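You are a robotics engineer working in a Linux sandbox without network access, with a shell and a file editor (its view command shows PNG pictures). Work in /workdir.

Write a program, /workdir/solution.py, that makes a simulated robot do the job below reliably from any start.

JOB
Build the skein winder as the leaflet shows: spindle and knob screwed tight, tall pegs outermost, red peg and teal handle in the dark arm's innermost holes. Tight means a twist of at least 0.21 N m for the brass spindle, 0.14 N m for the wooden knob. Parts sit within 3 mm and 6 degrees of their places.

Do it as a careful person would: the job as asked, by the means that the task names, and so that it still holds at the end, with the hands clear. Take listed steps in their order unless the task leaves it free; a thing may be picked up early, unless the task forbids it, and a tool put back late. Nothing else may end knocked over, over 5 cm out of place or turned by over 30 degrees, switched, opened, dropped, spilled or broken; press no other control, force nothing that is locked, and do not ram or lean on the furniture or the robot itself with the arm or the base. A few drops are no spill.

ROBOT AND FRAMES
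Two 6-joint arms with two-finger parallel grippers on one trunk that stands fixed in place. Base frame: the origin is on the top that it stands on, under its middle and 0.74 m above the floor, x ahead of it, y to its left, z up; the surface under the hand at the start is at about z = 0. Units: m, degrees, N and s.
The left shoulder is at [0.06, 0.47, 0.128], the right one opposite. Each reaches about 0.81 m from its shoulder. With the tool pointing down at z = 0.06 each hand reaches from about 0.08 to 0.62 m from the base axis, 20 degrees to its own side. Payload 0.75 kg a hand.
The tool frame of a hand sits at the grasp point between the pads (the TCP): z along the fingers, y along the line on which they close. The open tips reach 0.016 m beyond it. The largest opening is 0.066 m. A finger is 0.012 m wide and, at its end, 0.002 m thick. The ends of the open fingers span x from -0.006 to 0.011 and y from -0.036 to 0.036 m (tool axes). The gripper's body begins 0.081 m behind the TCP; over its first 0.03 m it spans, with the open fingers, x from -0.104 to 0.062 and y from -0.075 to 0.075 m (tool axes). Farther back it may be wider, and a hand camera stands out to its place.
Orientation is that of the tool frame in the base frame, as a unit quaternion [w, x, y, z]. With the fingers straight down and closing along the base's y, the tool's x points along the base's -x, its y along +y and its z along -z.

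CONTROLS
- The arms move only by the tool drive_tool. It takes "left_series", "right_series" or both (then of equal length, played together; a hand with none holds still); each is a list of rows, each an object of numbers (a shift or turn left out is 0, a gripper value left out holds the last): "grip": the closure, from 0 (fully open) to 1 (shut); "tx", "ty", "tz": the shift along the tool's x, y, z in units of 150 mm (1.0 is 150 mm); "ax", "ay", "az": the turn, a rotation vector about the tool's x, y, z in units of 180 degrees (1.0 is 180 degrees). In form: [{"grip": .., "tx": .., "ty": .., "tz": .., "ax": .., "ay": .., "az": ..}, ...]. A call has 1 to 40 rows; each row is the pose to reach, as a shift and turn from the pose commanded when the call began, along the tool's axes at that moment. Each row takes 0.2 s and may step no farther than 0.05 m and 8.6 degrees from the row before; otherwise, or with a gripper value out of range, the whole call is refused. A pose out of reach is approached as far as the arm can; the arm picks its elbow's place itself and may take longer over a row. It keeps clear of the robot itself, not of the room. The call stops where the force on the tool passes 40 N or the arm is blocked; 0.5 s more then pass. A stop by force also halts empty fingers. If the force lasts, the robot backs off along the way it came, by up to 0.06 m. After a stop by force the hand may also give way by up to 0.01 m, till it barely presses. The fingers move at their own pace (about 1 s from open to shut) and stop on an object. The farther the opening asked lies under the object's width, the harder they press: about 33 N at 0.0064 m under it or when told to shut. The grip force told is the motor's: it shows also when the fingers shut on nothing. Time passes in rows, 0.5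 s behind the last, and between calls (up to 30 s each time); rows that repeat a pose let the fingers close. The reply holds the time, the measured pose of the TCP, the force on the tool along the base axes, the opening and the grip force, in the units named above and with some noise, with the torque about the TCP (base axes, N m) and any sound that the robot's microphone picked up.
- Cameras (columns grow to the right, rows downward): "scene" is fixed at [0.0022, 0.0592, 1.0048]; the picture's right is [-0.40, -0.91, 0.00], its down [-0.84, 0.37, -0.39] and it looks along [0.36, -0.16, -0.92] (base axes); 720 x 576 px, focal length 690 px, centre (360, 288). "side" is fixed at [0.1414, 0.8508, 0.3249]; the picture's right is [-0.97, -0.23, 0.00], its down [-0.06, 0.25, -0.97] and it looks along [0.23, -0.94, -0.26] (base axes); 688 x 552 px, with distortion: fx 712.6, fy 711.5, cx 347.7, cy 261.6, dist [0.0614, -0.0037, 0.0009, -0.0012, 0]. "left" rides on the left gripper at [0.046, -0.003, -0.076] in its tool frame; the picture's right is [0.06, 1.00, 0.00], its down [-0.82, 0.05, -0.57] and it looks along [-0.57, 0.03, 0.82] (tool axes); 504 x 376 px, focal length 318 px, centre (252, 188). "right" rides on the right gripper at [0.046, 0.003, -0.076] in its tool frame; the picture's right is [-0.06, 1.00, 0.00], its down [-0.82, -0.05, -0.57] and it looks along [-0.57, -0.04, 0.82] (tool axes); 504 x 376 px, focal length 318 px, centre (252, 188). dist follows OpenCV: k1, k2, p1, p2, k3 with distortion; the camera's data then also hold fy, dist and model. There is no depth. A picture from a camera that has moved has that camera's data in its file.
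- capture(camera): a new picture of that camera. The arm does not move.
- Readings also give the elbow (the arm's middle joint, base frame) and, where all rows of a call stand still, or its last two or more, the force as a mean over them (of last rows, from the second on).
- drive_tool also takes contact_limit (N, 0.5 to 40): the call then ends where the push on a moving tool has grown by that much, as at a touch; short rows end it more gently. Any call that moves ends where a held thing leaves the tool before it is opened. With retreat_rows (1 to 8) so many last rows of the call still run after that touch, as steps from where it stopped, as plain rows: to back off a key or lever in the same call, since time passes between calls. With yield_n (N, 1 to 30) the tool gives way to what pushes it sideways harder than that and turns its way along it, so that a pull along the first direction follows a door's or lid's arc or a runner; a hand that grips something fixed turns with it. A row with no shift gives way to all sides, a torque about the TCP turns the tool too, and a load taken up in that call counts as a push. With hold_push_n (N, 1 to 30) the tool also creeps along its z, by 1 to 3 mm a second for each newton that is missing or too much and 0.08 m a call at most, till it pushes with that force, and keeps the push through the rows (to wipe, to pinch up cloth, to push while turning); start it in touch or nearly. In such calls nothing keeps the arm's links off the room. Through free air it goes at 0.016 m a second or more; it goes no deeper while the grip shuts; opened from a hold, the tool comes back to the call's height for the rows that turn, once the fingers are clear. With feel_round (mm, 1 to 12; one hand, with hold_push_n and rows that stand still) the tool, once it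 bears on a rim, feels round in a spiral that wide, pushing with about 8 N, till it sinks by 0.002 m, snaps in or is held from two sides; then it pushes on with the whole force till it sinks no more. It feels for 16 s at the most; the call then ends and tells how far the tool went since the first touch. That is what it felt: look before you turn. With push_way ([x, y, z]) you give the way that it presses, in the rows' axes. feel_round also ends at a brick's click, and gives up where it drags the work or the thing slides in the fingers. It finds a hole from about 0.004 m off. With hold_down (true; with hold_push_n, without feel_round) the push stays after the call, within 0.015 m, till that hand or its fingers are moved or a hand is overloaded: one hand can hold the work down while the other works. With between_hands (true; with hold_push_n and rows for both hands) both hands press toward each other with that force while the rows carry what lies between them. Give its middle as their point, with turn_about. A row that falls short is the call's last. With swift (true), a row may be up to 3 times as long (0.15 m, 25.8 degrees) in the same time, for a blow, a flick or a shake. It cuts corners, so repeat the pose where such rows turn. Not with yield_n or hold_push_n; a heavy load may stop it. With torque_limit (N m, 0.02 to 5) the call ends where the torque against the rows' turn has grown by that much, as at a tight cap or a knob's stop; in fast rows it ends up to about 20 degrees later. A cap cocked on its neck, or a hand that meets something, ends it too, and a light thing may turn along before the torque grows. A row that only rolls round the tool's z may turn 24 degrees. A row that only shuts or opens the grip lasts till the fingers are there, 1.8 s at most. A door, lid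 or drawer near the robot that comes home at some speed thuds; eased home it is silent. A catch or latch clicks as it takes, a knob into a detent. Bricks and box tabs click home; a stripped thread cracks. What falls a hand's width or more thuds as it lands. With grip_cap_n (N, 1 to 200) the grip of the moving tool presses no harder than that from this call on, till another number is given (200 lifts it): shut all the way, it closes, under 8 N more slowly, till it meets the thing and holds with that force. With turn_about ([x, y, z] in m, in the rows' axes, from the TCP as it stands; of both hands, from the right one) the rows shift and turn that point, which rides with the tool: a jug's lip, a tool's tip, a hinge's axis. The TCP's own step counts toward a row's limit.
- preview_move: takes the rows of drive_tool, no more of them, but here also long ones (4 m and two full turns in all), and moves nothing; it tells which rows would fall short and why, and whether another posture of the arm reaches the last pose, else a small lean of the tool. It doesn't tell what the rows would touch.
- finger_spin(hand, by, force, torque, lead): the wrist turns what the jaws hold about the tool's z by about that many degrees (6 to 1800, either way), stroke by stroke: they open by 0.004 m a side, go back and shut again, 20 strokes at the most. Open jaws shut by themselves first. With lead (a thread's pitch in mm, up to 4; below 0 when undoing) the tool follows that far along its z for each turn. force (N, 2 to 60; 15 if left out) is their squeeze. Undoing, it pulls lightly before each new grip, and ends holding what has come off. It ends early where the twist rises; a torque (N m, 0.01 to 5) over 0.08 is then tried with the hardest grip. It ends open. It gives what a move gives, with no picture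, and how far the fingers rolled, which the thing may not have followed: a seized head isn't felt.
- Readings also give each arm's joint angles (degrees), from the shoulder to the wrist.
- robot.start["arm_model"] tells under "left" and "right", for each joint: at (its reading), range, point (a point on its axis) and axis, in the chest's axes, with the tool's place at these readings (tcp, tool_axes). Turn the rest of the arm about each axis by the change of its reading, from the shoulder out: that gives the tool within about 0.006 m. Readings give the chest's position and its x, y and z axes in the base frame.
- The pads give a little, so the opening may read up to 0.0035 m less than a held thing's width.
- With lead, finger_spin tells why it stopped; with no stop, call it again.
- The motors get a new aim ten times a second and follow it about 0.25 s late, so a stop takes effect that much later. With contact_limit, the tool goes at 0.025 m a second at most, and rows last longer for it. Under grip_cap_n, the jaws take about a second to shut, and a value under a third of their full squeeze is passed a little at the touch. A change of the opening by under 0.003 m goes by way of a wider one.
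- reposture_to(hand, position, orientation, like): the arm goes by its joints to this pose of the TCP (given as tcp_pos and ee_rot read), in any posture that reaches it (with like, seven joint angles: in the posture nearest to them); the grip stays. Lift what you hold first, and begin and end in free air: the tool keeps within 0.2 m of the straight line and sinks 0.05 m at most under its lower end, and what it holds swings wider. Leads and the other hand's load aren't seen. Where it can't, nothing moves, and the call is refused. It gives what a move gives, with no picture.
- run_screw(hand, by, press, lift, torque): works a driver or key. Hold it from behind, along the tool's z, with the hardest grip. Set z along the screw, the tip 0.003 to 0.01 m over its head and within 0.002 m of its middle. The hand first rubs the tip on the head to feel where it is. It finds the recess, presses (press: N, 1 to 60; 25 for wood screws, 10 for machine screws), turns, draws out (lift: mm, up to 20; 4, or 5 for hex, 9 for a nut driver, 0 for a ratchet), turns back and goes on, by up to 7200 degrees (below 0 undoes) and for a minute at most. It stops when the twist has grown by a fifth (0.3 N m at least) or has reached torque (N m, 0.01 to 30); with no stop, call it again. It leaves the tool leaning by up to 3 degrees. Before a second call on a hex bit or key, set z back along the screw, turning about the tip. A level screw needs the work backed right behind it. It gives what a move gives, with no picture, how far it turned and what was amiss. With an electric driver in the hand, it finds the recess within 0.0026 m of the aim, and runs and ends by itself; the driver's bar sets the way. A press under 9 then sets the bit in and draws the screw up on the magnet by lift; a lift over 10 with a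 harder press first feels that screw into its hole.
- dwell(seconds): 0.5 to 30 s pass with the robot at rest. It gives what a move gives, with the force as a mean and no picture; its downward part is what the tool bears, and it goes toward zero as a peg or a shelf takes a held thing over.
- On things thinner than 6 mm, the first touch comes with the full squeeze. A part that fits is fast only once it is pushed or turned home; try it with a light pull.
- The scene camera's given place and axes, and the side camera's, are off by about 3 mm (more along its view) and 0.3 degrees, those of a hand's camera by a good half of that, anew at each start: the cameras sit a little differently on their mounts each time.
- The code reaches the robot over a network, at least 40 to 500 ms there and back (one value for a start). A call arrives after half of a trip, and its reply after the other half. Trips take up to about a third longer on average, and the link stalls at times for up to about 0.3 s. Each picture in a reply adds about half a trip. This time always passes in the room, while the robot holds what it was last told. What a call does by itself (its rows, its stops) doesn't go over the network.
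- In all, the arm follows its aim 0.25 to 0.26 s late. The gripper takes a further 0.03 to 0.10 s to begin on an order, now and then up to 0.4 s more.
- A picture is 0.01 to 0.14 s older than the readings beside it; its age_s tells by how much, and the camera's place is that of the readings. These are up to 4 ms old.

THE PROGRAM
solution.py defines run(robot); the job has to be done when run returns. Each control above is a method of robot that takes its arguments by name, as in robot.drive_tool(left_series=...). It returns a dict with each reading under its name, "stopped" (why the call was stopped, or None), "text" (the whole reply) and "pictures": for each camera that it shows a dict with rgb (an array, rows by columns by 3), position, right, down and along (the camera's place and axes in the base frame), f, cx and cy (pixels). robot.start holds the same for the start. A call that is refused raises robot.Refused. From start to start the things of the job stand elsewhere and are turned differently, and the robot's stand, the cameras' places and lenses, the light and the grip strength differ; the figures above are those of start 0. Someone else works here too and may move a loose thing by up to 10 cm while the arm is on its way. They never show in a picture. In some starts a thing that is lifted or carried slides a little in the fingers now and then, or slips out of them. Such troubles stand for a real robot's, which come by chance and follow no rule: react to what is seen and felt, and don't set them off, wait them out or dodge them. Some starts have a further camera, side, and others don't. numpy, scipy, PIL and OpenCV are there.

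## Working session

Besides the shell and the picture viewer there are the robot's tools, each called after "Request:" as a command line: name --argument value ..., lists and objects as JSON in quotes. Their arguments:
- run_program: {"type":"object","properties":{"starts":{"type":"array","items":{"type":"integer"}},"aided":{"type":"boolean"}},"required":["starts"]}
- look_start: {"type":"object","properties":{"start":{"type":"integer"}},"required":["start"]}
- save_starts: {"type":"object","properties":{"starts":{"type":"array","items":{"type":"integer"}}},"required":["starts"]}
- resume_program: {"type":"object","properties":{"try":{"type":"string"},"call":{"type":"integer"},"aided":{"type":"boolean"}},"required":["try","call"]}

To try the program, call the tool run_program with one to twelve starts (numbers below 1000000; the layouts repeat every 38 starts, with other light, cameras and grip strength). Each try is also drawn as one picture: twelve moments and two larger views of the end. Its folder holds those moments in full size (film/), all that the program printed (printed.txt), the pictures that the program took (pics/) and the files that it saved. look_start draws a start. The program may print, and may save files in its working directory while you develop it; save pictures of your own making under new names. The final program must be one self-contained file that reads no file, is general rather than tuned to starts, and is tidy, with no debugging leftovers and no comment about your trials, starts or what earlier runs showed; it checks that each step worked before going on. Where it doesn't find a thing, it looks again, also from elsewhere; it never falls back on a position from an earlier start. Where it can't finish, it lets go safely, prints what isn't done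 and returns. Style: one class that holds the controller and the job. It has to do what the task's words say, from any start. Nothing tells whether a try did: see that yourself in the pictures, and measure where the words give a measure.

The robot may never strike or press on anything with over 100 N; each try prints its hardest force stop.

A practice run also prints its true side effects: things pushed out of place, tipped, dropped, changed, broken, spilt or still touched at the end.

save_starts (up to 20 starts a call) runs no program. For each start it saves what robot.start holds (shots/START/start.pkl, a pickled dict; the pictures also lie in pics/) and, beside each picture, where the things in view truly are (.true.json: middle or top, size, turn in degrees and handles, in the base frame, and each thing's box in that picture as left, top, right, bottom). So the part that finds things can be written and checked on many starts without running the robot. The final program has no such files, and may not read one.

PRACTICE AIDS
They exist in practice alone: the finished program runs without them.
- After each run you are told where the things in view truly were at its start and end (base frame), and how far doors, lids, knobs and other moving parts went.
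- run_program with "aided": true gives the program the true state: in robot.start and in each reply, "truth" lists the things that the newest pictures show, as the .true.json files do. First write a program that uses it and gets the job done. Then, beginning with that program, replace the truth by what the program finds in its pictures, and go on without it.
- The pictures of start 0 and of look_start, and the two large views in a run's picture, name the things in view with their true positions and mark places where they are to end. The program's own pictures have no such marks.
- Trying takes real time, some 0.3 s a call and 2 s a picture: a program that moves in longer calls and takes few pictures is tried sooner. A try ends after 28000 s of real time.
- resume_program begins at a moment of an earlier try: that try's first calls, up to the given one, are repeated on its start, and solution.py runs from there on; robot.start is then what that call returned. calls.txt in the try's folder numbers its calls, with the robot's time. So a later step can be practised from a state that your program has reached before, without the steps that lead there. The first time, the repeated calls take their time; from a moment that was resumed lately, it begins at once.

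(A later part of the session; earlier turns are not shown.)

```bash
cd /workdir; cat src/f_job.py
```

```text
    # ------------------------------------------------------------ the job

    def start_job(self):
        self.steps, self.built, self.clutter = leaflet_steps(), [], np.zeros((0, 3))
        self.tries, self.mirages = Counter(), {name: [] for name in SHAPES}
        self.last_seen, self.elusive = {}, set()
        self.fixtures = np.vstack([column(0, 0, 0.025, 0.5), column(0, 0, 0.045, 0.05)]
                                  + [column(*SHOULDER[hand][:2], *size) for hand in HANDS
                                     for size in ((0.06, 0.16), (0.119, 0.085))])

    def survey(self, *needed):
        """Looks over the table and the winder, and searches for those of the needed things that do not show."""
        self.park_both()
        if self.calm():
            self.park_both()
        for name in PEGS:
            if name in self.built:
                self.loosen(name, self.pose(name), spread((0, 0, 0.5), (4, 4, 0)))
        view = self.look("scene")
        if self.built:
            self.find_winder(view)
        for name, seen in view.seen.items():
            if seen is False and self.nodes[name].parent is None and name not in self.built:
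                self.find(view, name)
        for step in self.steps:
            if step.on in self.built:
                self.inspect(step, view.seen.get(step.part))
        self.find_all(view)
        self.map_clutter(view)
        for name in needed:
            self.search_for(name)
        self.park_both()

    def search_for(self, name):
        """Makes sure where a thing is.  The hands' cameras search the table for it, first where it was last."""
        spots = [(self.last_seen[name] * [1, 1, 0], swivel) for swivel in (60, -60) if name in self.last_seen]
        spots += [(np.array([x, side * y, 0]), 0) for side in (1, -1) for x, y in SEARCH_SPOTS]
        while not (self.known(name) and self.examine(name)):
            if not spots:
                self.elusive.add(name)
                raise Setback(f"the {name} is nowhere to be seen")
            point, swivel = spots.pop(0)
            self.find_all(self.look_at(point, 0.28, swivel * DEG) or self.look("scene"))

    def inspect(self, step, seen):
        """Takes a close look at a part of which it is not sure whether it sits in its place on the winder."""
        name, node = step.part, self.nodes[step.part]
        off = inv(self.pose(step.on) @ step.place) @ self.pose(name)
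        if name in self.built:
            sure = name not in PEGS or seen and off[2, 2] > np.cos(4 * DEG)
        else:
            sure = node.parent != step.on and not node.lost
        if sure or np.linalg.norm(off[:3, 3]) > 0.03:
            return
        lost, node.lost = node.lost, False
        if lost or name in PEGS:
            self.add(name, step.on, shift(z=0.001) @ step.place @ step.spin, spread((0.5, 0.5, 3), (4, 4, 0.5)))
        looks = []
        for swivel in self.random.uniform(-90, 0) * DEG + np.array([0, np.pi / 2]):
            view = self.look_at(self.middle_of(name), 0.16, swivel, 30 * DEG)
            looks.append(view and (view.seen.get(name) or self.track(view, name, 2)))
        node.lost = not any(looks) and (lost or False in looks)
        self.step_note("inspected %s %s" % (name, looks), "left", step)
        if name in self.built and (node.lost or not self.sits(step, step.play)):
            self.built.remove(name)

    def calibrate(self):
        """Looks at the parts in several postures, which reveals the errors of the arms and their cameras."""
        for hand, names in (("left", ("pale arm", "cross foot", "foot", "cross foot", "pale arm")),
                            ("right", ("board", "foot", "board", "foot", "board"))):
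            views = ((0.3, 0, 10), (0.22, 80, 0), (0.2, 0, 35), (0.2, -80, 15), (0.17, 0, 0))
            for name, (distance, swivel, lean) in zip(names, views):
                self.view_from(hand, self.pose(name)[:3, 3], distance, swivel * DEG, lean * DEG)
            self.park(hand)

    def crowding(self, sites, yaw, boxes, clouds):
        """How much level boxes (half lengths) at each of the sites would crowd the things that these clouds show."""
        total = 0
        for name, cloud in clouds.items():
            cloud = cloud[cloud[:, 2] < 0.16]
            cloud = cloud[np.unique(np.round(cloud[:, :2] / 0.008) @ [1, 1000], return_index=True)[1]]
            local = np.abs((cloud[:, :2] - sites[:, None]) @ turn("z", yaw)[:2, :2])
            room = np.min([np.linalg.norm(np.maximum(local - box, 0), axis=2).min(1) for box in boxes], 0)
            moving = 0.02 if name in BARS else 0.05 if name == "spindle" else 0.3
            total += np.maximum(0.03 - room, 0) ** 2 / 0.03 + moving * (room < 0.006)
        return total

    def clouds(self, names):
        clouds = {name: apply(self.pose(name), SHAPES[name].cloud) for name in names if self.known(name)}
        return {**clouds, "room": np.vstack([self.fixtures, self.clutter])}

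    def arm_crowding(self, sites, yaw):
        """How ill a heading suits the winder's arms, which turn some way along with the knob.

        They are to keep clear of things, and to end with no hole at the far side from the right shoulder."""
        clouds, boxes = self.clouds(("leaflet", *TALL_PEGS)), [(0.16, 0.025), (0.025, 0.16)]
        return (sum(self.crowding(sites, yaw - drag, boxes, clouds) for drag in (0, 25 * DEG)) / 2
                + 0.002 * abs(np.sin(2 * (yaw - ARM_HEADING))))

    def choose_site(self):
        """Where to build: clear of other things and within easy reach of both arms."""
        sites = grid((0.17, -0.14), (0.42, 0.14), 0.01)
        left, right = (np.linalg.norm(sites - SHOULDER[hand][:2], axis=1) for hand in HANDS)
        strain = 0.05 * np.maximum(right - 0.47, 0) + 0.1 * np.maximum(left - 0.55, 0)
        strain += 13 * np.maximum(0.25 - np.linalg.norm(sites, axis=1), 0) ** 2
        sites, strain = (values[(right < 0.54) & (left < 0.62)] for values in (sites, strain))
        yaws, feet = np.arange(0, 180, 10) * DEG, [(0.11, 0.018), (0.018, 0.11)]
        strain += np.min([self.arm_crowding(sites, yaw) for yaw in yaws[:9]], 0)
        strain += sum(0.002 * (np.linalg.norm(sites - self.pose(name)[:2, 3], axis=1) < ARM_SWEEP)
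                      for name in SMALL_PARTS[1:])
        others = self.clouds(SHAPES.keys() - {"foot", "cross foot", *SMALL_PARTS[1:]})
        fingers = corners((-45, -25, 25, 45), (-30, 30), (0,))
        second = {"cross foot": apply(self.pose("cross foot"), np.vstack([SHAPES["cross foot"].cloud, fingers]))}
        costs = np.array([strain + self.crowding(sites, yaw, feet, others) + self.crowding(sites, yaw, feet[:1], second)
                          for yaw in yaws])
        yaw, site = np.unravel_index(costs.argmin(), costs.shape)
        return shift(*sites[site]) @ turn("z", yaws[yaw])

    def choose_heading(self):
        """The pose of the pale arm on the spindle."""
        spindle = self.pose("spindle")
        yaw = min(ARM_HEADING + np.arange(-90, 90, 10) * DEG,
                  key=lambda yaw: self.arm_crowding(spindle[None, :2, 3], yaw)[0] + 0.0005 * abs(yaw - ARM_HEADING))
        return shift(z=0.041) @ turn("z", yaw - heading(spindle[:3, 0]))

    def share_out_holes(self):
        """Gives the pegs their holes: first those that lie where the steadying left hand will have to be."""
        for names in (TALL_PEGS, ("red peg", "handle")):
            steps = [step for step in self.steps if step.part in names]
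            holes = sorted(((step.on, step.place) for step in steps), key=lambda hole: np.linalg.norm(
                (self.pose(hole[0]) @ hole[1])[:3, 3] - SHOULDER["left"]))
            for step, hole in zip(steps, holes):
                step.on, step.place = hole

    def nearest_hands(self, point):
        """Both hands: a free one before one with a load, else the nearer first."""
        return sorted(HANDS, key=lambda hand: (bool(self.arms[hand].holds), np.linalg.norm(point - SHOULDER[hand])))

    def look_at(self, point, distance, swivel=0.0, lean=15 * DEG):
        """A picture of a point from the nearer hand that is free to take it, or None."""
        for hand in self.nearest_hands(point):
            self.park(OTHER[hand])
            if view := self.view_from(hand, point, distance, swivel, lean):
                return view
        return None

    def examine(self, name):
        """Takes close looks at a loose part till they agree on how it rests; tells whether it is there."""
        large = SHAPES[name].profile is None
        if large and not self.may_have_rolled(name) or self.nodes[name].parent is not None:
            return True
        misses = 0
        for swivel in np.array([0, 70, -70]) * DEG:
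            view = self.look_at(self.middle_of(name), 0.22 if large else 0.16, swivel)
            if view is None:
                break
            was = self.pose(name)
            found = self.find(view, name)
            moved = inv(was) @ self.pose(name)
            self.step_note("examined %s %s %s" % (name, view.seen.get(name), found), "left", None)
            if found and view.seen.get(name) and np.linalg.norm(moved[:3, 3]) < 0.005 and moved[2, 2] > 0.95:
                break
            misses += not found and not view.seen.get(name)
            if misses == 2:
                self.lose(name)
                return False
        self.last_seen[name] = self.middle_of(name)
        return True

    def free_spots(self, points, origin):
        """Spots on the table, well apart from each other: first those that have room and are near the origin."""
        spots, chosen = grid((0.12, -0.44), (0.52, 0.4), 0.02), []
        room = np.minimum(cKDTree(points[:, :2]).query(spots)[0], 0.07)
        for spot in spots[np.argsort(0.1 * np.linalg.norm(spots - origin, axis=1) - room)]:
            if len(chosen) < 14 and all(np.linalg.norm(spot - other) > 0.07 for other in chosen):
                chosen.append(spot)
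        return chosen

    def resting_step(self, step):
        """A move to a free spot from which the part is easier to put in, or nearer the right way up; or None."""
        name, node, shape = step.part, self.nodes[step.part], SHAPES[step.part]
        if not self.holder_of(name) and np.isinf(self.plan_pick(fitting(name, None, self.pose(name))).cost):
            return None
        points, site = self.things([name]), (self.pose("foot") if self.built else self.steps[0].place)[:2, 3]
        if name != "foot":
            points = np.vstack([points, *(column(*site, radius, 0.01) for radius in np.arange(0.015, 0.17, 0.03))])
        spots = self.free_spots(points, (site + self.pose(name)[:2, 3]) / 2)

        def effort(move):
            apart = distance_to(shape.box, apply(inv(move.place), points * [1, 1, 0] + [0, 0, 0.01]))
            cost = self.plan_pick(move).cost + 100 * max(0.03 - apart, 0) if apart > 0.005 else np.inf
            kept = node.parent, node.local
            if np.isfinite(cost):
                node.parent, node.local = None, move.place
                onward = step if move.place[2, 2] > 0.9 else fitting(name, None, shift(*move.place[:2, 3]))
                cost += min(self.plan_pick(onward).cost, 40)
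                node.parent, node.local = kept
            return cost

        for rest in shape.rests[:1] + shape.rests[1:][-1:]:
            options = []
            for count, spot in enumerate(spots):
                if count < 5 or min(cost for cost, _ in options) > 20:
                    for yaw in np.arange(0, 360, 45 if name in BARS or rest[2, 2] < 0.9 else 360) * DEG:
                        move = fitting(name, None, shift(*spot) @ turn("z", yaw) @ rest)
                        options.append((effort(move), move))
            cost, move = min(options, key=lambda option: option[0])
            if np.isfinite(cost):
                return move
        return None

    def take(self, step, plan):
        """Picks the part up as planned, unless it is in the hand already, and puts it where the step has it."""
        if np.isinf(plan.cost):
            raise Setback(f"the {step.part} cannot be picked up")
        self.plan_note(step.part, plan, any(step is s for s in self.steps))
        if plan.grasp is not None:
            stuck = step.on and step.part in PEGS and self.nodes[step.part].parent == step.on
            self.grip(step.part, plan)
            if stuck and self.height_of(step) < step.gate:
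                self.align(plan.hand, step)
            self.lift(plan.hand, max(0.035, step.gate + 0.01))
            self.look(plan.hand)
        if step.on:
            self.find_winder(self.look("scene"))
            if step.part in PEGS:
                self.steady(OTHER[plan.hand], step)
        self.carry(plan.hand, step)
        self.seat(plan.hand, step)

    def set_aside(self, step):
        """Puts the part down at a free spot; tells whether there was a way to."""
        move = self.resting_step(step)
        if move:
            plan = self.plan_pick(move)
            self.take(move, plan)
            self.release(plan.hand, move)
        return bool(move)

    def make_room(self, step):
        """Sets aside the loose parts that lie where this bar is to go, or where the winder's arms will sweep."""
        place = inv(self.target(step))
        for other in self.steps[len(self.built) + 1:]:
            name = other.part
            if self.known(name) and self.nodes[name].parent is None and not self.holder_of(step.part):
                pose = place @ self.pose(name)
                blocks = distance_to(SHAPES[step.part].box, apply(pose, SHAPES[name].cloud)) < 0.004
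                if blocks or name in (*PEGS, "knob") and np.hypot(*pose[:2, 3]) < ARM_SWEEP:
                    self.search_for(name)
                    if not self.set_aside(other) and blocks:
                        raise Setback(f"the {name} is in the way")

    def prepare(self, step):
        """A plan for picking the part up; one that lies badly for that is first set down anew."""
        name = step.part
        for _ in range(3):
            if not self.examine(name):
                raise Setback(f"the {name} is not where it was")
            if name in BARS and self.wrong_way_up(name):
                self.turn_over(name)
                self.set_aside(step)
            plan = self.plan_pick(step)
            loose_peg = name in PEGS and self.nodes[name].parent is None
            awkward = np.isinf(plan.cost) or loose_peg and plan.grasp[2, 2] > -np.cos(30 * DEG)
            if not awkward or not self.set_aside(step):
                return plan
        return self.plan_pick(step)

    def plan_note(self, *a):
        pass

    def screw_in(self, step):
        """Sets the part into its thread, unless it is there already, and screws it tight from above."""
        name = step.part
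        if self.nodes[name].parent != step.on:
            plan = self.prepare(step)
            self.take(step, plan)
            if self.tool(plan.hand)[2, 2] > -0.99:
                self.release(plan.hand, step)
        if not self.holder_of(name):
            plan = self.plan_pick(step)
            if np.isinf(plan.cost):
                raise Setback(f"the {name} cannot be gripped from above")
            self.grip(name, plan)
        hand = self.holder_of(name)
        tight = self.screw_home(hand, step)
        self.release(hand, step)
        if not tight or self.height_of(step) > 0.003:
            raise Setback(f"the {name} is not screwed home")

    def install(self, step):
        name = step.part
        there = step.on and self.nodes[name].parent == step.on
        if name in ("foot", "pale arm") and not there:
            step.place = self.choose_site() if name == "foot" else self.choose_heading()
        if name in BARS:
            self.make_room(step)
        if name in PEGS and there and not self.sits(step, step.play) and self.height_of(step) < step.gate:
            self.right_peg(name)
            self.inspect(step, None)
        if name in TIGHT:
            self.screw_in(step)
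        elif not self.known(name):
            raise Setback(f"the {name} is not where it was")
        elif not (there and self.sits(step, step.play)):
            plan = self.prepare(step)
            self.take(step, plan)
            self.release(plan.hand, step)
        if step.on:
            self.add(name, step.on, step.place @ step.spin, spread(0.3, 2 if name in PEGS else 0.3))
        if name not in self.built:
            self.built.append(name)
        if name == "knob":
            self.share_out_holes()
        if self.calm():
            raise Setback("the winder was rocking")

    def back_off(self):
        """Gets both hands clear of the work, wherever they were stopped."""
        for hand, arm in self.arms.items():
            if not arm.steadies:
                if not arm.holds and arm.opening < 0.04:
                    self.set_fingers(hand, arm.opening + 0.02)
                if self.lowest(hand, self.tool(hand)) < 0.12:
                    self.lift(hand, 0.04)
        self.calm()

    def put_down(self, but=None):
        for step in self.steps:
            if step is not but and self.known(step.part) and self.holder_of(step.part):
                self.set_aside(step)

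    def persist(self, action, step=None):
        """Does something.  After a setback it looks where things are now and tries again, soon with another grip."""
        for attempt in range(8):
            try:
                if attempt:
                    self.back_off()
                if attempt and step:
                    self.survey(step.part)
                    self.put_down(but=None if attempt in (2, 4, 6)[step.part in TALL_PEGS:] else step)
                return action()
            except (Setback, self.robot.Refused) as setback:
                self.step_note(f"SETBACK {setback}", "left", None)
                trouble = setback
        raise trouble

    def build(self):
        self.persist(lambda: self.survey(*BARS, "board"))
        self.persist(self.calibrate)
        self.persist(lambda: self.survey(*SMALL_PARTS))
        for _ in range(6):
            while step := next((step for step in self.steps if step.part not in self.built), None):
                self.persist(lambda: self.install(step), step)
            self.persist(self.survey)
            if not self.persist(self.calm) and len(self.built) == len(self.steps):
                return
        raise Setback("pegs keep coming out")

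    def lower_loads(self):
        """The last resort for a part that cannot be set aside: it is let down where it is."""
        for hand, arm in self.arms.items():
            for _ in range(80):
                if not arm.holds or arm.push > TOUCH:
                    break
                self.dip(hand, 0.004)
            if arm.holds:
                self.let_go(hand, fitting(arm.holds, None, None))

    def run(self):
        try:
            self.build()
        except (Setback, self.robot.Refused) as trouble:
            missing = [step.part for step in self.steps if step.part not in self.built]
            print(f"Gave up, as {trouble}. Not in place: {', '.join(missing) or 'nothing, but unchecked'}.")
            for action in (self.back_off, self.put_down, self.lower_loads, self.back_off,
                           lambda: self.park("left"), lambda: self.park("right")):
                with contextlib.suppress(Setback, self.robot.Refused):
                    action()
        else:
            print("The skein winder is built.")


def run(robot):
    WinderBuilder(robot).run()
```

Request:
run_program --starts '[120,121,122,123,124,125,126,127,128,129,130,131]' --aided true

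```text
start 120: the program ran to its end; ended at 370 s after 159 calls; force stops 1, the hardest at 43 N; side effects: none; picture: runs/043_start120/film.png
truly, at the start (base frame, m): winder foot middle [0.17, 0.01, 0.01], turned -140.0 degrees; cross foot middle [0.401, -0.018, 0.01], turned -83.0 degrees; nylon washer middle [0.23, -0.273, 0.028], turned -90.0 degrees; nylon washer middle [0.23, -0.343, 0.028], turned -90.0 degrees; pale arm middle [0.315, 0.168, 0.008], turned -2.0 degrees; dark arm middle [0.314, 0.247, 0.008], turned -1.0 degrees; tall peg middle [0.443, -0.253, 0.057], turned -90.0 degrees; tall peg middle [0.443, -0.308, 0.057], turned -90.0 degrees; tall peg middle [0.443, -0.363, 0.057], turned -90.0 degrees; tall peg middle [0.383, -0.308, 0.057], turned -90.0 degrees; red peg middle [0.069, -0.168, 0.024], turned 96.0 degrees; teal handle middle [0.096, -0.336, 0.034], turned -67.0 degrees; brass spindle middle [0.526, -0.338, 0.034], turned 72.0 degrees; wooden knob middle [0.374, -0.242, 0.028], turned 133.0 degrees; peg board middle [0.331, -0.308, 0.013], turned -90.0 degrees; skein winder leaflet middle [0.597, -0.073, 0.133], turned -90.0 degrees
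truly, at the end (base frame, m): winder foot middle [0.17, -0.022, 0.01], turned -139.0 degrees; cross foot middle [0.401, -0.018, 0.01], turned -83.0 degrees; nylon washer middle [0.23, -0.273, 0.028], turned -90.0 degrees; nylon washer middle [0.23, -0.343, 0.028], turned -90.0 degrees; pale arm middle [0.315, 0.168, 0.008], turned -2.0 degrees; dark arm middle [0.226, 0.045, 0.028], turned 1.0 degrees; tall peg middle [0.443, -0.253, 0.057], turned -90.0 degrees; tall peg middle [0.443, -0.308, 0.057], turned -90.0 degrees; tall peg middle [0.443, -0.363, 0.057], turned -90.0 degrees; tall peg middle [0.383, -0.308, 0.057], turned -90.0 degrees; red peg middle [0.069, -0.168, 0.024], turned 96.0 degrees; teal handle middle [0.096, -0.336, 0.034], turned -67.0 degrees; brass spindle middle [0.526, -0.338, 0.034], turned 72.0 degrees; wooden knob middle [0.374, -0.242, 0.028], turned 133.0 degrees; peg board middle [0.331, -0.308, 0.013], turned -90.0 degrees; roof frame middle [0.248, 0.427, 0.025], turned -90.0 degrees

start 121: the program ran to its end; ended at 126 s after 56 calls; force stops 0; side effects: winder arm low is still touched; picture: runs/043_start121/film.png
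truly, at the start (base frame, m): winder foot middle [0.316, -0.033, 0.01], turned -82.0 degrees; cross foot middle [0.198, 0.063, 0.01], turned -108.0 degrees; nylon washer middle [0.234, -0.244, 0.028], turned -90.0 degrees; nylon washer middle [0.233, -0.314, 0.028], turned -90.0 degrees; pale arm middle [0.222, 0.221, 0.008], turned 4.0 degrees; dark arm middle [0.358, 0.356, 0.008], turned 1.0 degrees; tall peg middle [0.447, -0.225, 0.057], turned -90.0 degrees; tall peg middle [0.446, -0.28, 0.057], turned -90.0 degrees; tall peg middle [0.446, -0.335, 0.057], turned -90.0 degrees; tall peg middle [0.386, -0.28, 0.057], turned -90.0 degrees; red peg middle [0.398, -0.095, 0.024], turned 159.0 degrees; teal handle middle [0.131, -0.305, 0.034], turned -110.0 degrees; brass spindle middle [0.298, -0.42, 0.014], turned 179.0 degrees; wooden knob middle [0.136, -0.217, 0.01], turned 17.0 degrees; slotted arch middle [0.393, 0.477, 0.035], turned -90.0 degrees; yellow bird middle [0.338, 0.503, 0.04], turned -90.0 degrees
truly, at the end (base frame, m): winder foot middle [0.316, -0.033, 0.01], turned -82.0 degrees; cross foot middle [0.198, 0.063, 0.01], turned -108.0 degrees; nylon washer middle [0.234, -0.244, 0.028], turned -90.0 degrees; nylon washer middle [0.233, -0.314, 0.028], turned -90.0 degrees; pale arm middle [0.203, -0.001, 0.309], turned 109.0 degrees; dark arm middle [0.358, 0.356, 0.008], turned 1.0 degrees; tall peg middle [0.447, -0.225, 0.057], turned -90.0 degrees; tall peg middle [0.446, -0.28, 0.057], turned -90.0 degrees; tall peg middle [0.446, -0.335, 0.057], turned -90.0 degrees; tall peg middle [0.386, -0.28, 0.057], turned -90.0 degrees; red peg middle [0.398, -0.095, 0.024], turned 159.0 degrees; teal handle middle [0.131, -0.305, 0.034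], turned -110.0 degrees; brass spindle middle [0.298, -0.42, 0.014], turned 179.0 degrees; wooden knob middle [0.136, -0.217, 0.01], turned 17.0 degrees; peg board middle [0.334, -0.28, 0.013], turned -90.0 degrees; enamel mug middle [0.618, -0.503, 0.04], turned -130.0 degrees

start 122: the program ran to its end; ended at 297 s after 154 calls; force stops 0; side effects: none; picture: runs/043_start122/film.png
truly, at the start (base frame, m): winder foot middle [0.382, -0.071, 0.01], turned -147.0 degrees; cross foot middle [0.198, 0.031, 0.01], turned 80.0 degrees; nylon washer middle [0.273, -0.213, 0.028], turned -94.0 degrees; nylon washer middle [0.268, -0.282, 0.028], turned -94.0 degrees; pale arm middle [0.343, 0.191, 0.008], turned 5.0 degrees; dark arm middle [0.352, 0.317, 0.008], turned -164.0 degrees; tall peg middle [0.487, -0.206, 0.057], turned -94.0 degrees; tall peg middle [0.483, -0.261, 0.057], turned -94.0 degrees; tall peg middle [0.48, -0.316, 0.057], turned -94.0 degrees; tall peg middle [0.423, -0.257, 0.057], turned -94.0 degrees; red peg middle [0.338, 0.1, 0.024], turned -141.0 degrees; teal handle middle [0.117, -0.363, 0.034], turned -146.0 degrees; brass spindle middle [0.364, 0.039, 0.034], turned 167.0 degrees; wooden knob middle [0.189, -0.258, 0.01], turned 100.0 degrees; peg board middle [0.371, -0.254, 0.013], turned -94.0 degrees; enamel mug middle [0.668, -0.503, 0.04], turned -130.0 degrees
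truly, at the end (base frame, m): winder foot middle [0.382, -0.071, 0.01], turned -147.0 degrees; cross foot middle [0.138, 0.238, 0.01], turned 90.0 degrees; nylon washer middle [0.273, -0.213, 0.028], turned -94.0 degrees; nylon washer middle [0.268, -0.282, 0.028], turned -94.0 degrees; pale arm middle [0.343, 0.191, 0.008], turned 5.0 degrees; dark arm middle [0.352, 0.317, 0.008], turned -164.0 degrees; tall peg middle [0.487, -0.206, 0.057], turned -94.0 degrees; tall peg middle [0.483, -0.261, 0.057], turned -94.0 degrees; tall peg middle [0.48, -0.316, 0.057], turned -94.0 degrees; tall peg middle [0.423, -0.257, 0.057], turned -94.0 degrees; red peg middle [0.338, 0.1, 0.024], turned -141.0 degrees; teal handle middle [0.117, -0.363, 0.034], turned -146.0 degrees; brass spindle middle [0.364, 0.039, 0.034], turned 167.0 degrees; wooden knob middle [0.189, -0.258, 0.01], turned 100.0 degrees; roof frame middle [0.298, 0.477, 0.025], turned -90.0 degrees; yellow bird middle [0.388, 0.503, 0.04], turned -90.0 degrees

start 123: the program ran to its end; ended at 290 s after 182 calls; force stops 0; side effects: none; picture: runs/043_start123/film.png
truly, at the start (base frame, m): winder foot middle [0.284, 0.004, 0.01], turned -142.0 degrees; cross foot middle [0.221, 0.163, 0.01], turned 7.0 degrees; nylon washer middle [0.195, -0.181, 0.028], turned -89.0 degrees; nylon washer middle [0.196, -0.251, 0.028], turned -89.0 degrees; pale arm middle [0.325, 0.345, 0.008], turned -1.0 degrees; dark arm middle [0.319, 0.233, 0.008], turned 179.0 degrees; tall peg middle [0.408, -0.159, 0.057], turned -89.0 degrees; tall peg middle [0.408, -0.214, 0.057], turned -89.0 degrees; tall peg middle [0.409, -0.269, 0.057], turned -89.0 degrees; tall peg middle [0.348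, -0.214, 0.057], turned -89.0 degrees; red peg middle [0.52, -0.262, 0.024], turned 151.0 degrees; teal handle middle [0.413, -0.018, 0.034], turned -20.0 degrees; brass spindle middle [0.287, -0.079, 0.014], turned 170.0 degrees; wooden knob middle [0.137, -0.203, 0.01], turned -65.0 degrees; skein winder leaflet middle [0.591, -0.006, 0.133], turned -90.0 degrees; peg board middle [0.296, -0.215, 0.013], turned -89.0 degrees
truly, at the end (base frame, m): winder foot middle [0.284, 0.061, 0.01], turned 180.0 degrees; cross foot middle [0.221, 0.163, 0.01], turned 7.0 degrees; nylon washer middle [0.195, -0.181, 0.028], turned -89.0 degrees; nylon washer middle [0.196, -0.251, 0.028], turned -89.0 degrees; pale arm middle [0.325, 0.345, 0.008], turned -1.0 degrees; dark arm middle [0.319, 0.233, 0.008], turned 179.0 degrees; tall peg middle [0.408, -0.159, 0.057], turned -89.0 degrees; tall peg middle [0.408, -0.214, 0.057], turned -89.0 degrees; tall peg middle [0.409, -0.269, 0.057], turned -89.0 degrees; tall peg middle [0.348, -0.214, 0.057], turned -89.0 degrees; red peg middle [0.52, -0.262, 0.024], turned 151.0 degrees; teal handle middle [0.413, -0.018, 0.034], turned -20.0 degrees; brass spindle middle [0.287, -0.079, 0.014], turned 170.0 degrees; wooden knob middle [0.137, -0.203, 0.01], turned -65.0 degrees; yellow bird middle [0.338, 0.503, 0.04], turned -90.0 degrees; roof frame middle [0.248, 0.477, 0.025], turned -90.0 degrees

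start 124: the program ran to its end; ended at 359 s after 162 calls; force stops 1, the hardest at 45 N; side effects: none; picture: runs/043_start124/film.png
truly, at the start (base frame, m): winder foot middle [0.316, 0.003, 0.01], turned -91.0 degrees; cross foot middle [0.215, 0.093, 0.01], turned -107.0 degrees; nylon washer middle [0.229, -0.25, 0.028], turned -100.0 degrees; nylon washer middle [0.218, -0.319, 0.028], turned -100.0 degrees; pale arm middle [0.381, 0.342, 0.008], turned -2.0 degrees; dark arm middle [0.308, 0.272, 0.008], turned -1.0 degrees; tall peg middle [0.443, -0.266, 0.057], turned -100.0 degrees; tall peg middle [0.434, -0.32, 0.057], turned -100.0 degrees; tall peg middle [0.425, -0.374, 0.057], turned -100.0 degrees; tall peg middle [0.374, -0.31, 0.057], turned -100.0 degrees; red peg middle [0.359, 0.164, 0.024], turned -127.0 degrees; teal handle middle [0.38, -0.015, 0.034], turned -124.0 degrees; brass spindle middle [0.055, -0.11, 0.034], turned -29.0 degrees; wooden knob middle [0.44, -0.133, 0.01], turned 123.0 degrees; slotted arch middle [0.393, 0.477, 0.035], turned -90.0 degrees; yellow bird middle [0.338, 0.503, 0.04], turned -90.0 degrees
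truly, at the end (base frame, m): winder foot middle [0.316, 0.003, 0.01], turned -91.0 degrees; cross foot middle [0.217, 0.065, 0.01], turned -104.0 degrees; nylon washer middle [0.229, -0.25, 0.028], turned -100.0 degrees; nylon washer middle [0.218, -0.319, 0.028], turned -100.0 degrees; pale arm middle [0.381, 0.342, 0.008], turned -2.0 degrees; dark arm middle [0.217, 0.055, 0.028], turned 1.0 degrees; tall peg middle [0.443, -0.266, 0.057], turned -100.0 degrees; tall peg middle [0.434, -0.32, 0.057], turned -100.0 degrees; tall peg middle [0.425, -0.374, 0.057], turned -100.0 degrees; tall peg middle [0.374, -0.31, 0.057], turned -100.0 degrees; red peg middle [0.359, 0.164, 0.024], turned -127.0 degrees; teal handle middle [0.38, -0.015, 0.034], turned -124.0 degrees; brass spindle middle [0.055, -0.11, 0.034], turned -29.0 degrees; wooden knob middle [0.44, -0.133, 0.01], turned 123.0 degrees; peg board middle [0.323, -0.302, 0.013], turned -100.0 degrees; skein winder leaflet middle [0.588, -0.028, 0.133], turned -90.0 degrees

start 125: the program ran to its end; ended at 141 s after 64 calls; force stops 0; side effects: winder arm low is still touched; picture: runs/043_start125/film.png
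truly, at the start (base frame, m): winder foot middle [0.325, -0.07, 0.01], turned 36.0 degrees; cross foot middle [0.323, 0.155, 0.01], turned -7.0 degrees; nylon washer middle [0.259, -0.242, 0.028], turned -103.0 degrees; nylon washer middle [0.243, -0.31, 0.028], turned -103.0 degrees; pale arm middle [0.36, 0.229, 0.008], turned -4.0 degrees; dark arm middle [0.373, 0.337, 0.008], turned 11.0 degrees; tall peg middle [0.471, -0.269, 0.057], turned -103.0 degrees; tall peg middle [0.459, -0.323, 0.057], turned -103.0 degrees; tall peg middle [0.446, -0.377, 0.057], turned -103.0 degrees; tall peg middle [0.4, -0.31, 0.057], turned -103.0 degrees; red peg middle [0.52, -0.007, 0.024], turned 118.0 degrees; teal handle middle [0.532, -0.33, 0.034], turned 176.0 degrees; brass spindle middle [0.319, 0.061, 0.034], turned -130.0 degrees; wooden knob middle [0.201, -0.255, 0.01], turned 94.0 degrees; peg board middle [0.349, -0.298, 0.013], turned -103.0 degrees; glue bottle middle [0.693, -0.373, 0.088], turned -78.0 degrees
truly, at the end (base frame, m): winder foot middle [0.325, -0.07, 0.01], turned 36.0 degrees; cross foot middle [0.323, 0.155, 0.01], turned -7.0 degrees; nylon washer middle [0.259, -0.242, 0.028], turned -103.0 degrees; nylon washer middle [0.243, -0.31, 0.028], turned -103.0 degrees; pale arm middle [0.2, -0.004, 0.302], turned 163.0 degrees; dark arm middle [0.373, 0.337, 0.008], turned 11.0 degrees; tall peg middle [0.471, -0.269, 0.057], turned -103.0 degrees; tall peg middle [0.459, -0.323, 0.057], turned -103.0 degrees; tall peg middle [0.446, -0.377, 0.057], turned -103.0 degrees; tall peg middle [0.4, -0.31, 0.057], turned -103.0 degrees; red peg middle [0.52, -0.007, 0.024], turned 118.0 degrees; teal handle middle [0.532, -0.33, 0.034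], turned 176.0 degrees; brass spindle middle [0.319, 0.061, 0.034], turned -130.0 degrees; wooden knob middle [0.201, -0.255, 0.01], turned 94.0 degrees; peg board middle [0.349, -0.298, 0.013], turned -103.0 degrees

start 126: the program ran to its end; ended at 446 s after 295 calls; force stops 0; side effects: none; picture: runs/043_start126/film.png
truly, at the start (base frame, m): winder foot middle [0.218, 0.033, 0.01], turned 72.0 degrees; cross foot middle [0.406, 0.046, 0.01], turned 67.0 degrees; nylon washer middle [0.27, -0.257, 0.028], turned -83.0 degrees; nylon washer middle [0.279, -0.326, 0.028], turned -83.0 degrees; pale arm middle [0.356, 0.209, 0.008], turned -1.0 degrees; dark arm middle [0.365, 0.315, 0.008], turned -10.0 degrees; tall peg middle [0.479, -0.21, 0.057], turned -83.0 degrees; tall peg middle [0.486, -0.265, 0.057], turned -83.0 degrees; tall peg middle [0.493, -0.32, 0.057], turned -83.0 degrees; tall peg middle [0.427, -0.273, 0.057], turned -83.0 degrees; red peg middle [0.493, -0.012, 0.024], turned 76.0 degrees; teal handle middle [0.402, -0.364, 0.034], turned -154.0 degrees; brass spindle middle [0.474, -0.116, 0.034], turned 145.0 degrees; wooden knob middle [0.342, -0.245, 0.028], turned 84.0 degrees; yellow bird middle [0.388, 0.503, 0.04], turned -90.0 degrees; slotted arch middle [0.443, 0.477, 0.035], turned -90.0 degrees
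truly, at the end (base frame, m): winder foot middle [0.218, 0.033, 0.01], turned 72.0 degrees; cross foot middle [0.456, -0.435, 0.01], turned -180.0 degrees; nylon washer middle [0.27, -0.257, 0.028], turned -83.0 degrees; nylon washer middle [0.279, -0.326, 0.028], turned -83.0 degrees; pale arm middle [0.356, 0.209, 0.008], turned -1.0 degrees; dark arm middle [0.365, 0.315, 0.008], turned -10.0 degrees; tall peg middle [0.479, -0.21, 0.057], turned -83.0 degrees; tall peg middle [0.486, -0.265, 0.057], turned -83.0 degrees; tall peg middle [0.493, -0.32, 0.057], turned -83.0 degrees; tall peg middle [0.427, -0.273, 0.057], turned -83.0 degrees; red peg middle [0.493, -0.012, 0.024], turned 76.0 degrees; teal handle middle [0.402, -0.364, 0.034], turned -154.0 degrees; brass spindle middle [0.474, -0.116, 0.034], turned 145.0 degrees; wooden knob middle [0.342, -0.245, 0.028], turned 84.0 degrees; roof frame middle [0.298, 0.477, 0.025], turned -90.0 degrees; yellow bird middle [0.388, 0.503, 0.04], turned -90.0 degrees

start 127: the program ran to its end; ended at 387 s after 189 calls; force stops 0; side effects: none; picture: runs/043_start127/film.png
truly, at the start (base frame, m): winder foot middle [0.273, 0.065, 0.01], turned 13.0 degrees; cross foot middle [0.304, 0.147, 0.01], turned -3.0 degrees; nylon washer middle [0.233, -0.196, 0.028], turned -85.0 degrees; nylon washer middle [0.239, -0.266, 0.028], turned -85.0 degrees; pale arm middle [0.267, 0.255, 0.008], turned 2.0 degrees; dark arm middle [0.161, 0.331, 0.008], turned 176.0 degrees; tall peg middle [0.444, -0.159, 0.057], turned -85.0 degrees; tall peg middle [0.449, -0.214, 0.057], turned -85.0 degrees; tall peg middle [0.453, -0.269, 0.057], turned -85.0 degrees; tall peg middle [0.389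, -0.219, 0.057], turned -85.0 degrees; red peg middle [0.155, -0.211, 0.024], turned 175.0 degrees; teal handle middle [0.385, -0.012, 0.034], turned 13.0 degrees; brass spindle middle [0.429, -0.38, 0.034], turned -6.0 degrees; wooden knob middle [0.199, -0.03, 0.01], turned -71.0 degrees; peg board middle [0.336, -0.223, 0.013], turned -85.0 degrees; skein winder leaflet middle [0.597, -0.023, 0.133], turned -90.0 degrees
truly, at the end (base frame, m): winder foot middle [0.12, -0.059, 0.01], turned -90.0 degrees; cross foot middle [0.304, 0.147, 0.01], turned -3.0 degrees; nylon washer middle [0.233, -0.196, 0.028], turned -85.0 degrees; nylon washer middle [0.239, -0.266, 0.028], turned -85.0 degrees; pale arm middle [0.267, 0.255, 0.008], turned 2.0 degrees; dark arm middle [0.161, 0.331, 0.008], turned 176.0 degrees; tall peg middle [0.444, -0.159, 0.057], turned -85.0 degrees; tall peg middle [0.449, -0.214, 0.057], turned -85.0 degrees; tall peg middle [0.453, -0.269, 0.057], turned -85.0 degrees; tall peg middle [0.389, -0.219, 0.057], turned -85.0 degrees; red peg middle [0.155, -0.211, 0.024], turned 175.0 degrees; teal handle middle [0.385, -0.012, 0.034], turned 13.0 degrees; brass spindle middle [0.429, -0.38, 0.034], turned -6.0 degrees; wooden knob middle [0.199, -0.03, 0.01], turned -71.0 degrees; yellow bird middle [0.338, 0.503, 0.04], turned -90.0 degrees; roof frame middle [0.248, 0.477, 0.025], turned -90.0 degrees

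start 128: the program ran to its end; ended at 1371 s after 547 calls; force stops 2, the hardest at 42 N; side effects: none; picture: runs/043_start128/film.png
truly, at the start (base frame, m): winder foot middle [0.397, -0.033, 0.01], turned -82.0 degrees; cross foot middle [0.365, 0.17, 0.01], turned 168.0 degrees; nylon washer middle [0.28, -0.257, 0.028], turned -91.0 degrees; nylon washer middle [0.279, -0.327, 0.028], turned -91.0 degrees; pale arm middle [0.34, 0.258, 0.008], turned 0.0 degrees; dark arm middle [0.348, 0.326, 0.008], turned 172.0 degrees; tall peg middle [0.494, -0.24, 0.057], turned -91.0 degrees; tall peg middle [0.493, -0.295, 0.057], turned -91.0 degrees; tall peg middle [0.492, -0.35, 0.057], turned -91.0 degrees; tall peg middle [0.433, -0.294, 0.057], turned -91.0 degrees; red peg middle [0.5, -0.112, 0.024], turned 96.0 degrees; teal handle middle [0.107, -0.078, 0.034], turned 9.0 degrees; brass spindle middle [0.245, 0.072, 0.034], turned 4.0 degrees; wooden knob middle [0.449, -0.196, 0.01], turned -118.0 degrees; peg board middle [0.38, -0.293, 0.013], turned -91.0 degrees; skein winder leaflet middle [0.639, -0.012, 0.133], turned -91.0 degrees
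truly, at the end (base frame, m): winder foot middle [0.397, -0.033, 0.01], turned -82.0 degrees; cross foot middle [0.365, 0.17, 0.01], turned 168.0 degrees; nylon washer middle [0.28, -0.257, 0.028], turned -91.0 degrees; nylon washer middle [0.279, -0.327, 0.028], turned -91.0 degrees; pale arm middle [0.34, 0.258, 0.008], turned 0.0 degrees; dark arm middle [0.251, 0.055, 0.019], turned -9.0 degrees; tall peg middle [0.494, -0.24, 0.057], turned -91.0 degrees; tall peg middle [0.493, -0.295, 0.057], turned -91.0 degrees; tall peg middle [0.492, -0.35, 0.057], turned -91.0 degrees; tall peg middle [0.433, -0.294, 0.057], turned -91.0 degrees; red peg middle [0.5, -0.112, 0.024], turned 96.0 degrees; teal handle middle [0.107, -0.078, 0.034], turned 9.0 degrees; brass spindle middle [0.323, -0.125, 0.014], turned 115.0 degrees; wooden knob middle [0.449, -0.196, 0.01], turned -118.0 degrees; peg board middle [0.38, -0.293, 0.013], turned -91.0 degrees; skein winder leaflet middle [0.639, -0.012, 0.133], turned -91.0 degrees

start 129: the program ran to its end; ended at 297 s after 147 calls; force stops 1, the hardest at 56 N; side effects: winder arm low is still touched; picture: runs/043_start129/film.png
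truly, at the start (base frame, m): winder foot middle [0.307, -0.058, 0.01], turned -161.0 degrees; cross foot middle [0.313, 0.048, 0.01], turned -5.0 degrees; nylon washer middle [0.261, -0.268, 0.028], turned -91.0 degrees; nylon washer middle [0.26, -0.338, 0.028], turned -91.0 degrees; pale arm middle [0.301, 0.152, 0.008], turned 12.0 degrees; dark arm middle [0.315, 0.269, 0.008], turned -172.0 degrees; tall peg middle [0.474, -0.251, 0.057], turned -91.0 degrees; tall peg middle [0.474, -0.306, 0.057], turned -91.0 degrees; tall peg middle [0.473, -0.361, 0.057], turned -91.0 degrees; tall peg middle [0.414, -0.305, 0.057], turned -91.0 degrees; red peg middle [0.347, -0.471, 0.024], turned 75.0 degrees; teal handle middle [0.416, -0.437, 0.034], turned -91.0 degrees; brass spindle middle [0.288, -0.182, 0.034], turned 80.0 degrees; wooden knob middle [0.559, -0.368, 0.01], turned -28.0 degrees; yellow bird middle [0.388, 0.453, 0.04], turned -90.0 degrees; slotted arch middle [0.443, 0.427, 0.035], turned -90.0 degrees
truly, at the end (base frame, m): winder foot middle [0.307, -0.058, 0.01], turned -161.0 degrees; cross foot middle [0.312, 0.043, 0.01], turned -2.0 degrees; nylon washer middle [0.261, -0.268, 0.028], turned -91.0 degrees; nylon washer middle [0.26, -0.338, 0.028], turned -91.0 degrees; pale arm middle [0.225, -0.439, 0.258], turned 179.0 degrees; dark arm middle [0.315, 0.269, 0.008], turned -172.0 degrees; tall peg middle [0.474, -0.251, 0.057], turned -91.0 degrees; tall peg middle [0.474, -0.306, 0.057], turned -91.0 degrees; tall peg middle [0.473, -0.361, 0.057], turned -91.0 degrees; tall peg middle [0.414, -0.305, 0.057], turned -91.0 degrees; red peg middle [0.347, -0.471, 0.024], turned 75.0 degrees; teal handle middle [0.416, -0.437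, 0.034], turned -91.0 degrees; brass spindle middle [0.288, -0.182, 0.034], turned 80.0 degrees; wooden knob middle [0.559, -0.368, 0.01], turned -28.0 degrees; roof frame middle [0.298, 0.427, 0.025], turned -90.0 degrees; yellow bird middle [0.388, 0.453, 0.04], turned -90.0 degrees

start 130: the program ran to its end; ended at 392 s after 148 calls; force stops 2, the hardest at 52 N; side effects: none; picture: runs/043_start130/film.png
truly, at the start (base frame, m): winder foot middle [0.396, 0.027, 0.01], turned 164.0 degrees; cross foot middle [0.412, 0.136, 0.01], turned 4.0 degrees; nylon washer middle [0.285, -0.239, 0.028], turned -88.0 degrees; nylon washer middle [0.288, -0.309, 0.028], turned -88.0 degrees; pale arm middle [0.29, 0.206, 0.008], turned 180.0 degrees; dark arm middle [0.42, 0.298, 0.008], turned 5.0 degrees; tall peg middle [0.498, -0.212, 0.057], turned -88.0 degrees; tall peg middle [0.5, -0.267, 0.057], turned -88.0 degrees; tall peg middle [0.502, -0.322, 0.057], turned -88.0 degrees; tall peg middle [0.44, -0.269, 0.057], turned -88.0 degrees; red peg middle [0.287, -0.136, 0.024], turned 169.0 degrees; teal handle middle [0.277, -0.07, 0.034], turned 58.0 degrees; brass spindle middle [0.246, 0.053, 0.034], turned -133.0 degrees; wooden knob middle [0.218, -0.207, 0.01], turned -46.0 degrees; peg board middle [0.387, -0.271, 0.013], turned -88.0 degrees; skein winder leaflet middle [0.647, -0.023, 0.133], turned -90.0 degrees
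truly, at the end (base frame, m): winder foot middle [0.4, 0.036, 0.01], turned 165.0 degrees; cross foot middle [0.371, 0.057, 0.038], turned -174.0 degrees; nylon washer middle [0.285, -0.239, 0.028], turned -88.0 degrees; nylon washer middle [0.288, -0.309, 0.028], turned -88.0 degrees; pale arm middle [0.29, 0.206, 0.008], turned 180.0 degrees; dark arm middle [0.42, 0.298, 0.008], turned 5.0 degrees; tall peg middle [0.498, -0.212, 0.057], turned -88.0 degrees; tall peg middle [0.5, -0.267, 0.057], turned -88.0 degrees; tall peg middle [0.502, -0.322, 0.057], turned -88.0 degrees; tall peg middle [0.44, -0.269, 0.057], turned -88.0 degrees; red peg middle [0.287, -0.136, 0.024], turned 169.0 degrees; teal handle middle [0.277, -0.07, 0.034], turned 58.0 degrees; brass spindle middle [0.24, 0.104, 0.014], turned -173.0 degrees; wooden knob middle [0.218, -0.207, 0.01], turned -46.0 degrees; roof frame middle [0.298, 0.477, 0.025], turned -90.0 degrees; yellow bird middle [0.388, 0.503, 0.04], turned -90.0 degrees

start 131: the program ran to its end; ended at 333 s after 184 calls; force stops 0; side effects: none; picture: runs/043_start131/film.png
truly, at the start (base frame, m): winder foot middle [0.178, 0.049, 0.01], turned 171.0 degrees; cross foot middle [0.447, 0.058, 0.01], turned 83.0 degrees; nylon washer middle [0.257, -0.26, 0.028], turned -87.0 degrees; nylon washer middle [0.261, -0.33, 0.028], turned -87.0 degrees; pale arm middle [0.361, 0.218, 0.008], turned 0.0 degrees; dark arm middle [0.332, 0.325, 0.008], turned -171.0 degrees; tall peg middle [0.469, -0.229, 0.057], turned -87.0 degrees; tall peg middle [0.472, -0.284, 0.057], turned -87.0 degrees; tall peg middle [0.475, -0.339, 0.057], turned -87.0 degrees; tall peg middle [0.412, -0.287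, 0.057], turned -87.0 degrees; red peg middle [0.568, -0.4, 0.024], turned 57.0 degrees; teal handle middle [0.289, -0.077, 0.034], turned -81.0 degrees; brass spindle middle [0.335, 0.059, 0.034], turned -12.0 degrees; wooden knob middle [0.21, 0.165, 0.01], turned -109.0 degrees; peg board middle [0.36, -0.29, 0.013], turned -87.0 degrees; skein winder leaflet middle [0.632, -0.031, 0.133], turned -90.0 degrees
truly, at the end (base frame, m): winder foot middle [0.139, 0.0, 0.01], turned 90.0 degrees; cross foot middle [0.447, 0.058, 0.01], turned 83.0 degrees; nylon washer middle [0.257, -0.26, 0.028], turned -87.0 degrees; nylon washer middle [0.261, -0.33, 0.028], turned -87.0 degrees; pale arm middle [0.361, 0.218, 0.008], turned 0.0 degrees; dark arm middle [0.332, 0.325, 0.008], turned -171.0 degrees; tall peg middle [0.469, -0.229, 0.057], turned -87.0 degrees; tall peg middle [0.472, -0.284, 0.057], turned -87.0 degrees; tall peg middle [0.475, -0.339, 0.057], turned -87.0 degrees; tall peg middle [0.412, -0.287, 0.057], turned -87.0 degrees; red peg middle [0.568, -0.4, 0.024], turned 57.0 degrees; teal handle middle [0.289, -0.077, 0.034], turned -81.0 degrees; brass spindle middle [0.335, 0.059, 0.034], turned -12.0 degrees; wooden knob middle [0.21, 0.165, 0.01], turned -109.0 degrees; roof frame middle [0.298, 0.477, 0.025], turned -90.0 degrees; yellow bird middle [0.388, 0.503, 0.04], turned -90.0 degrees
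```

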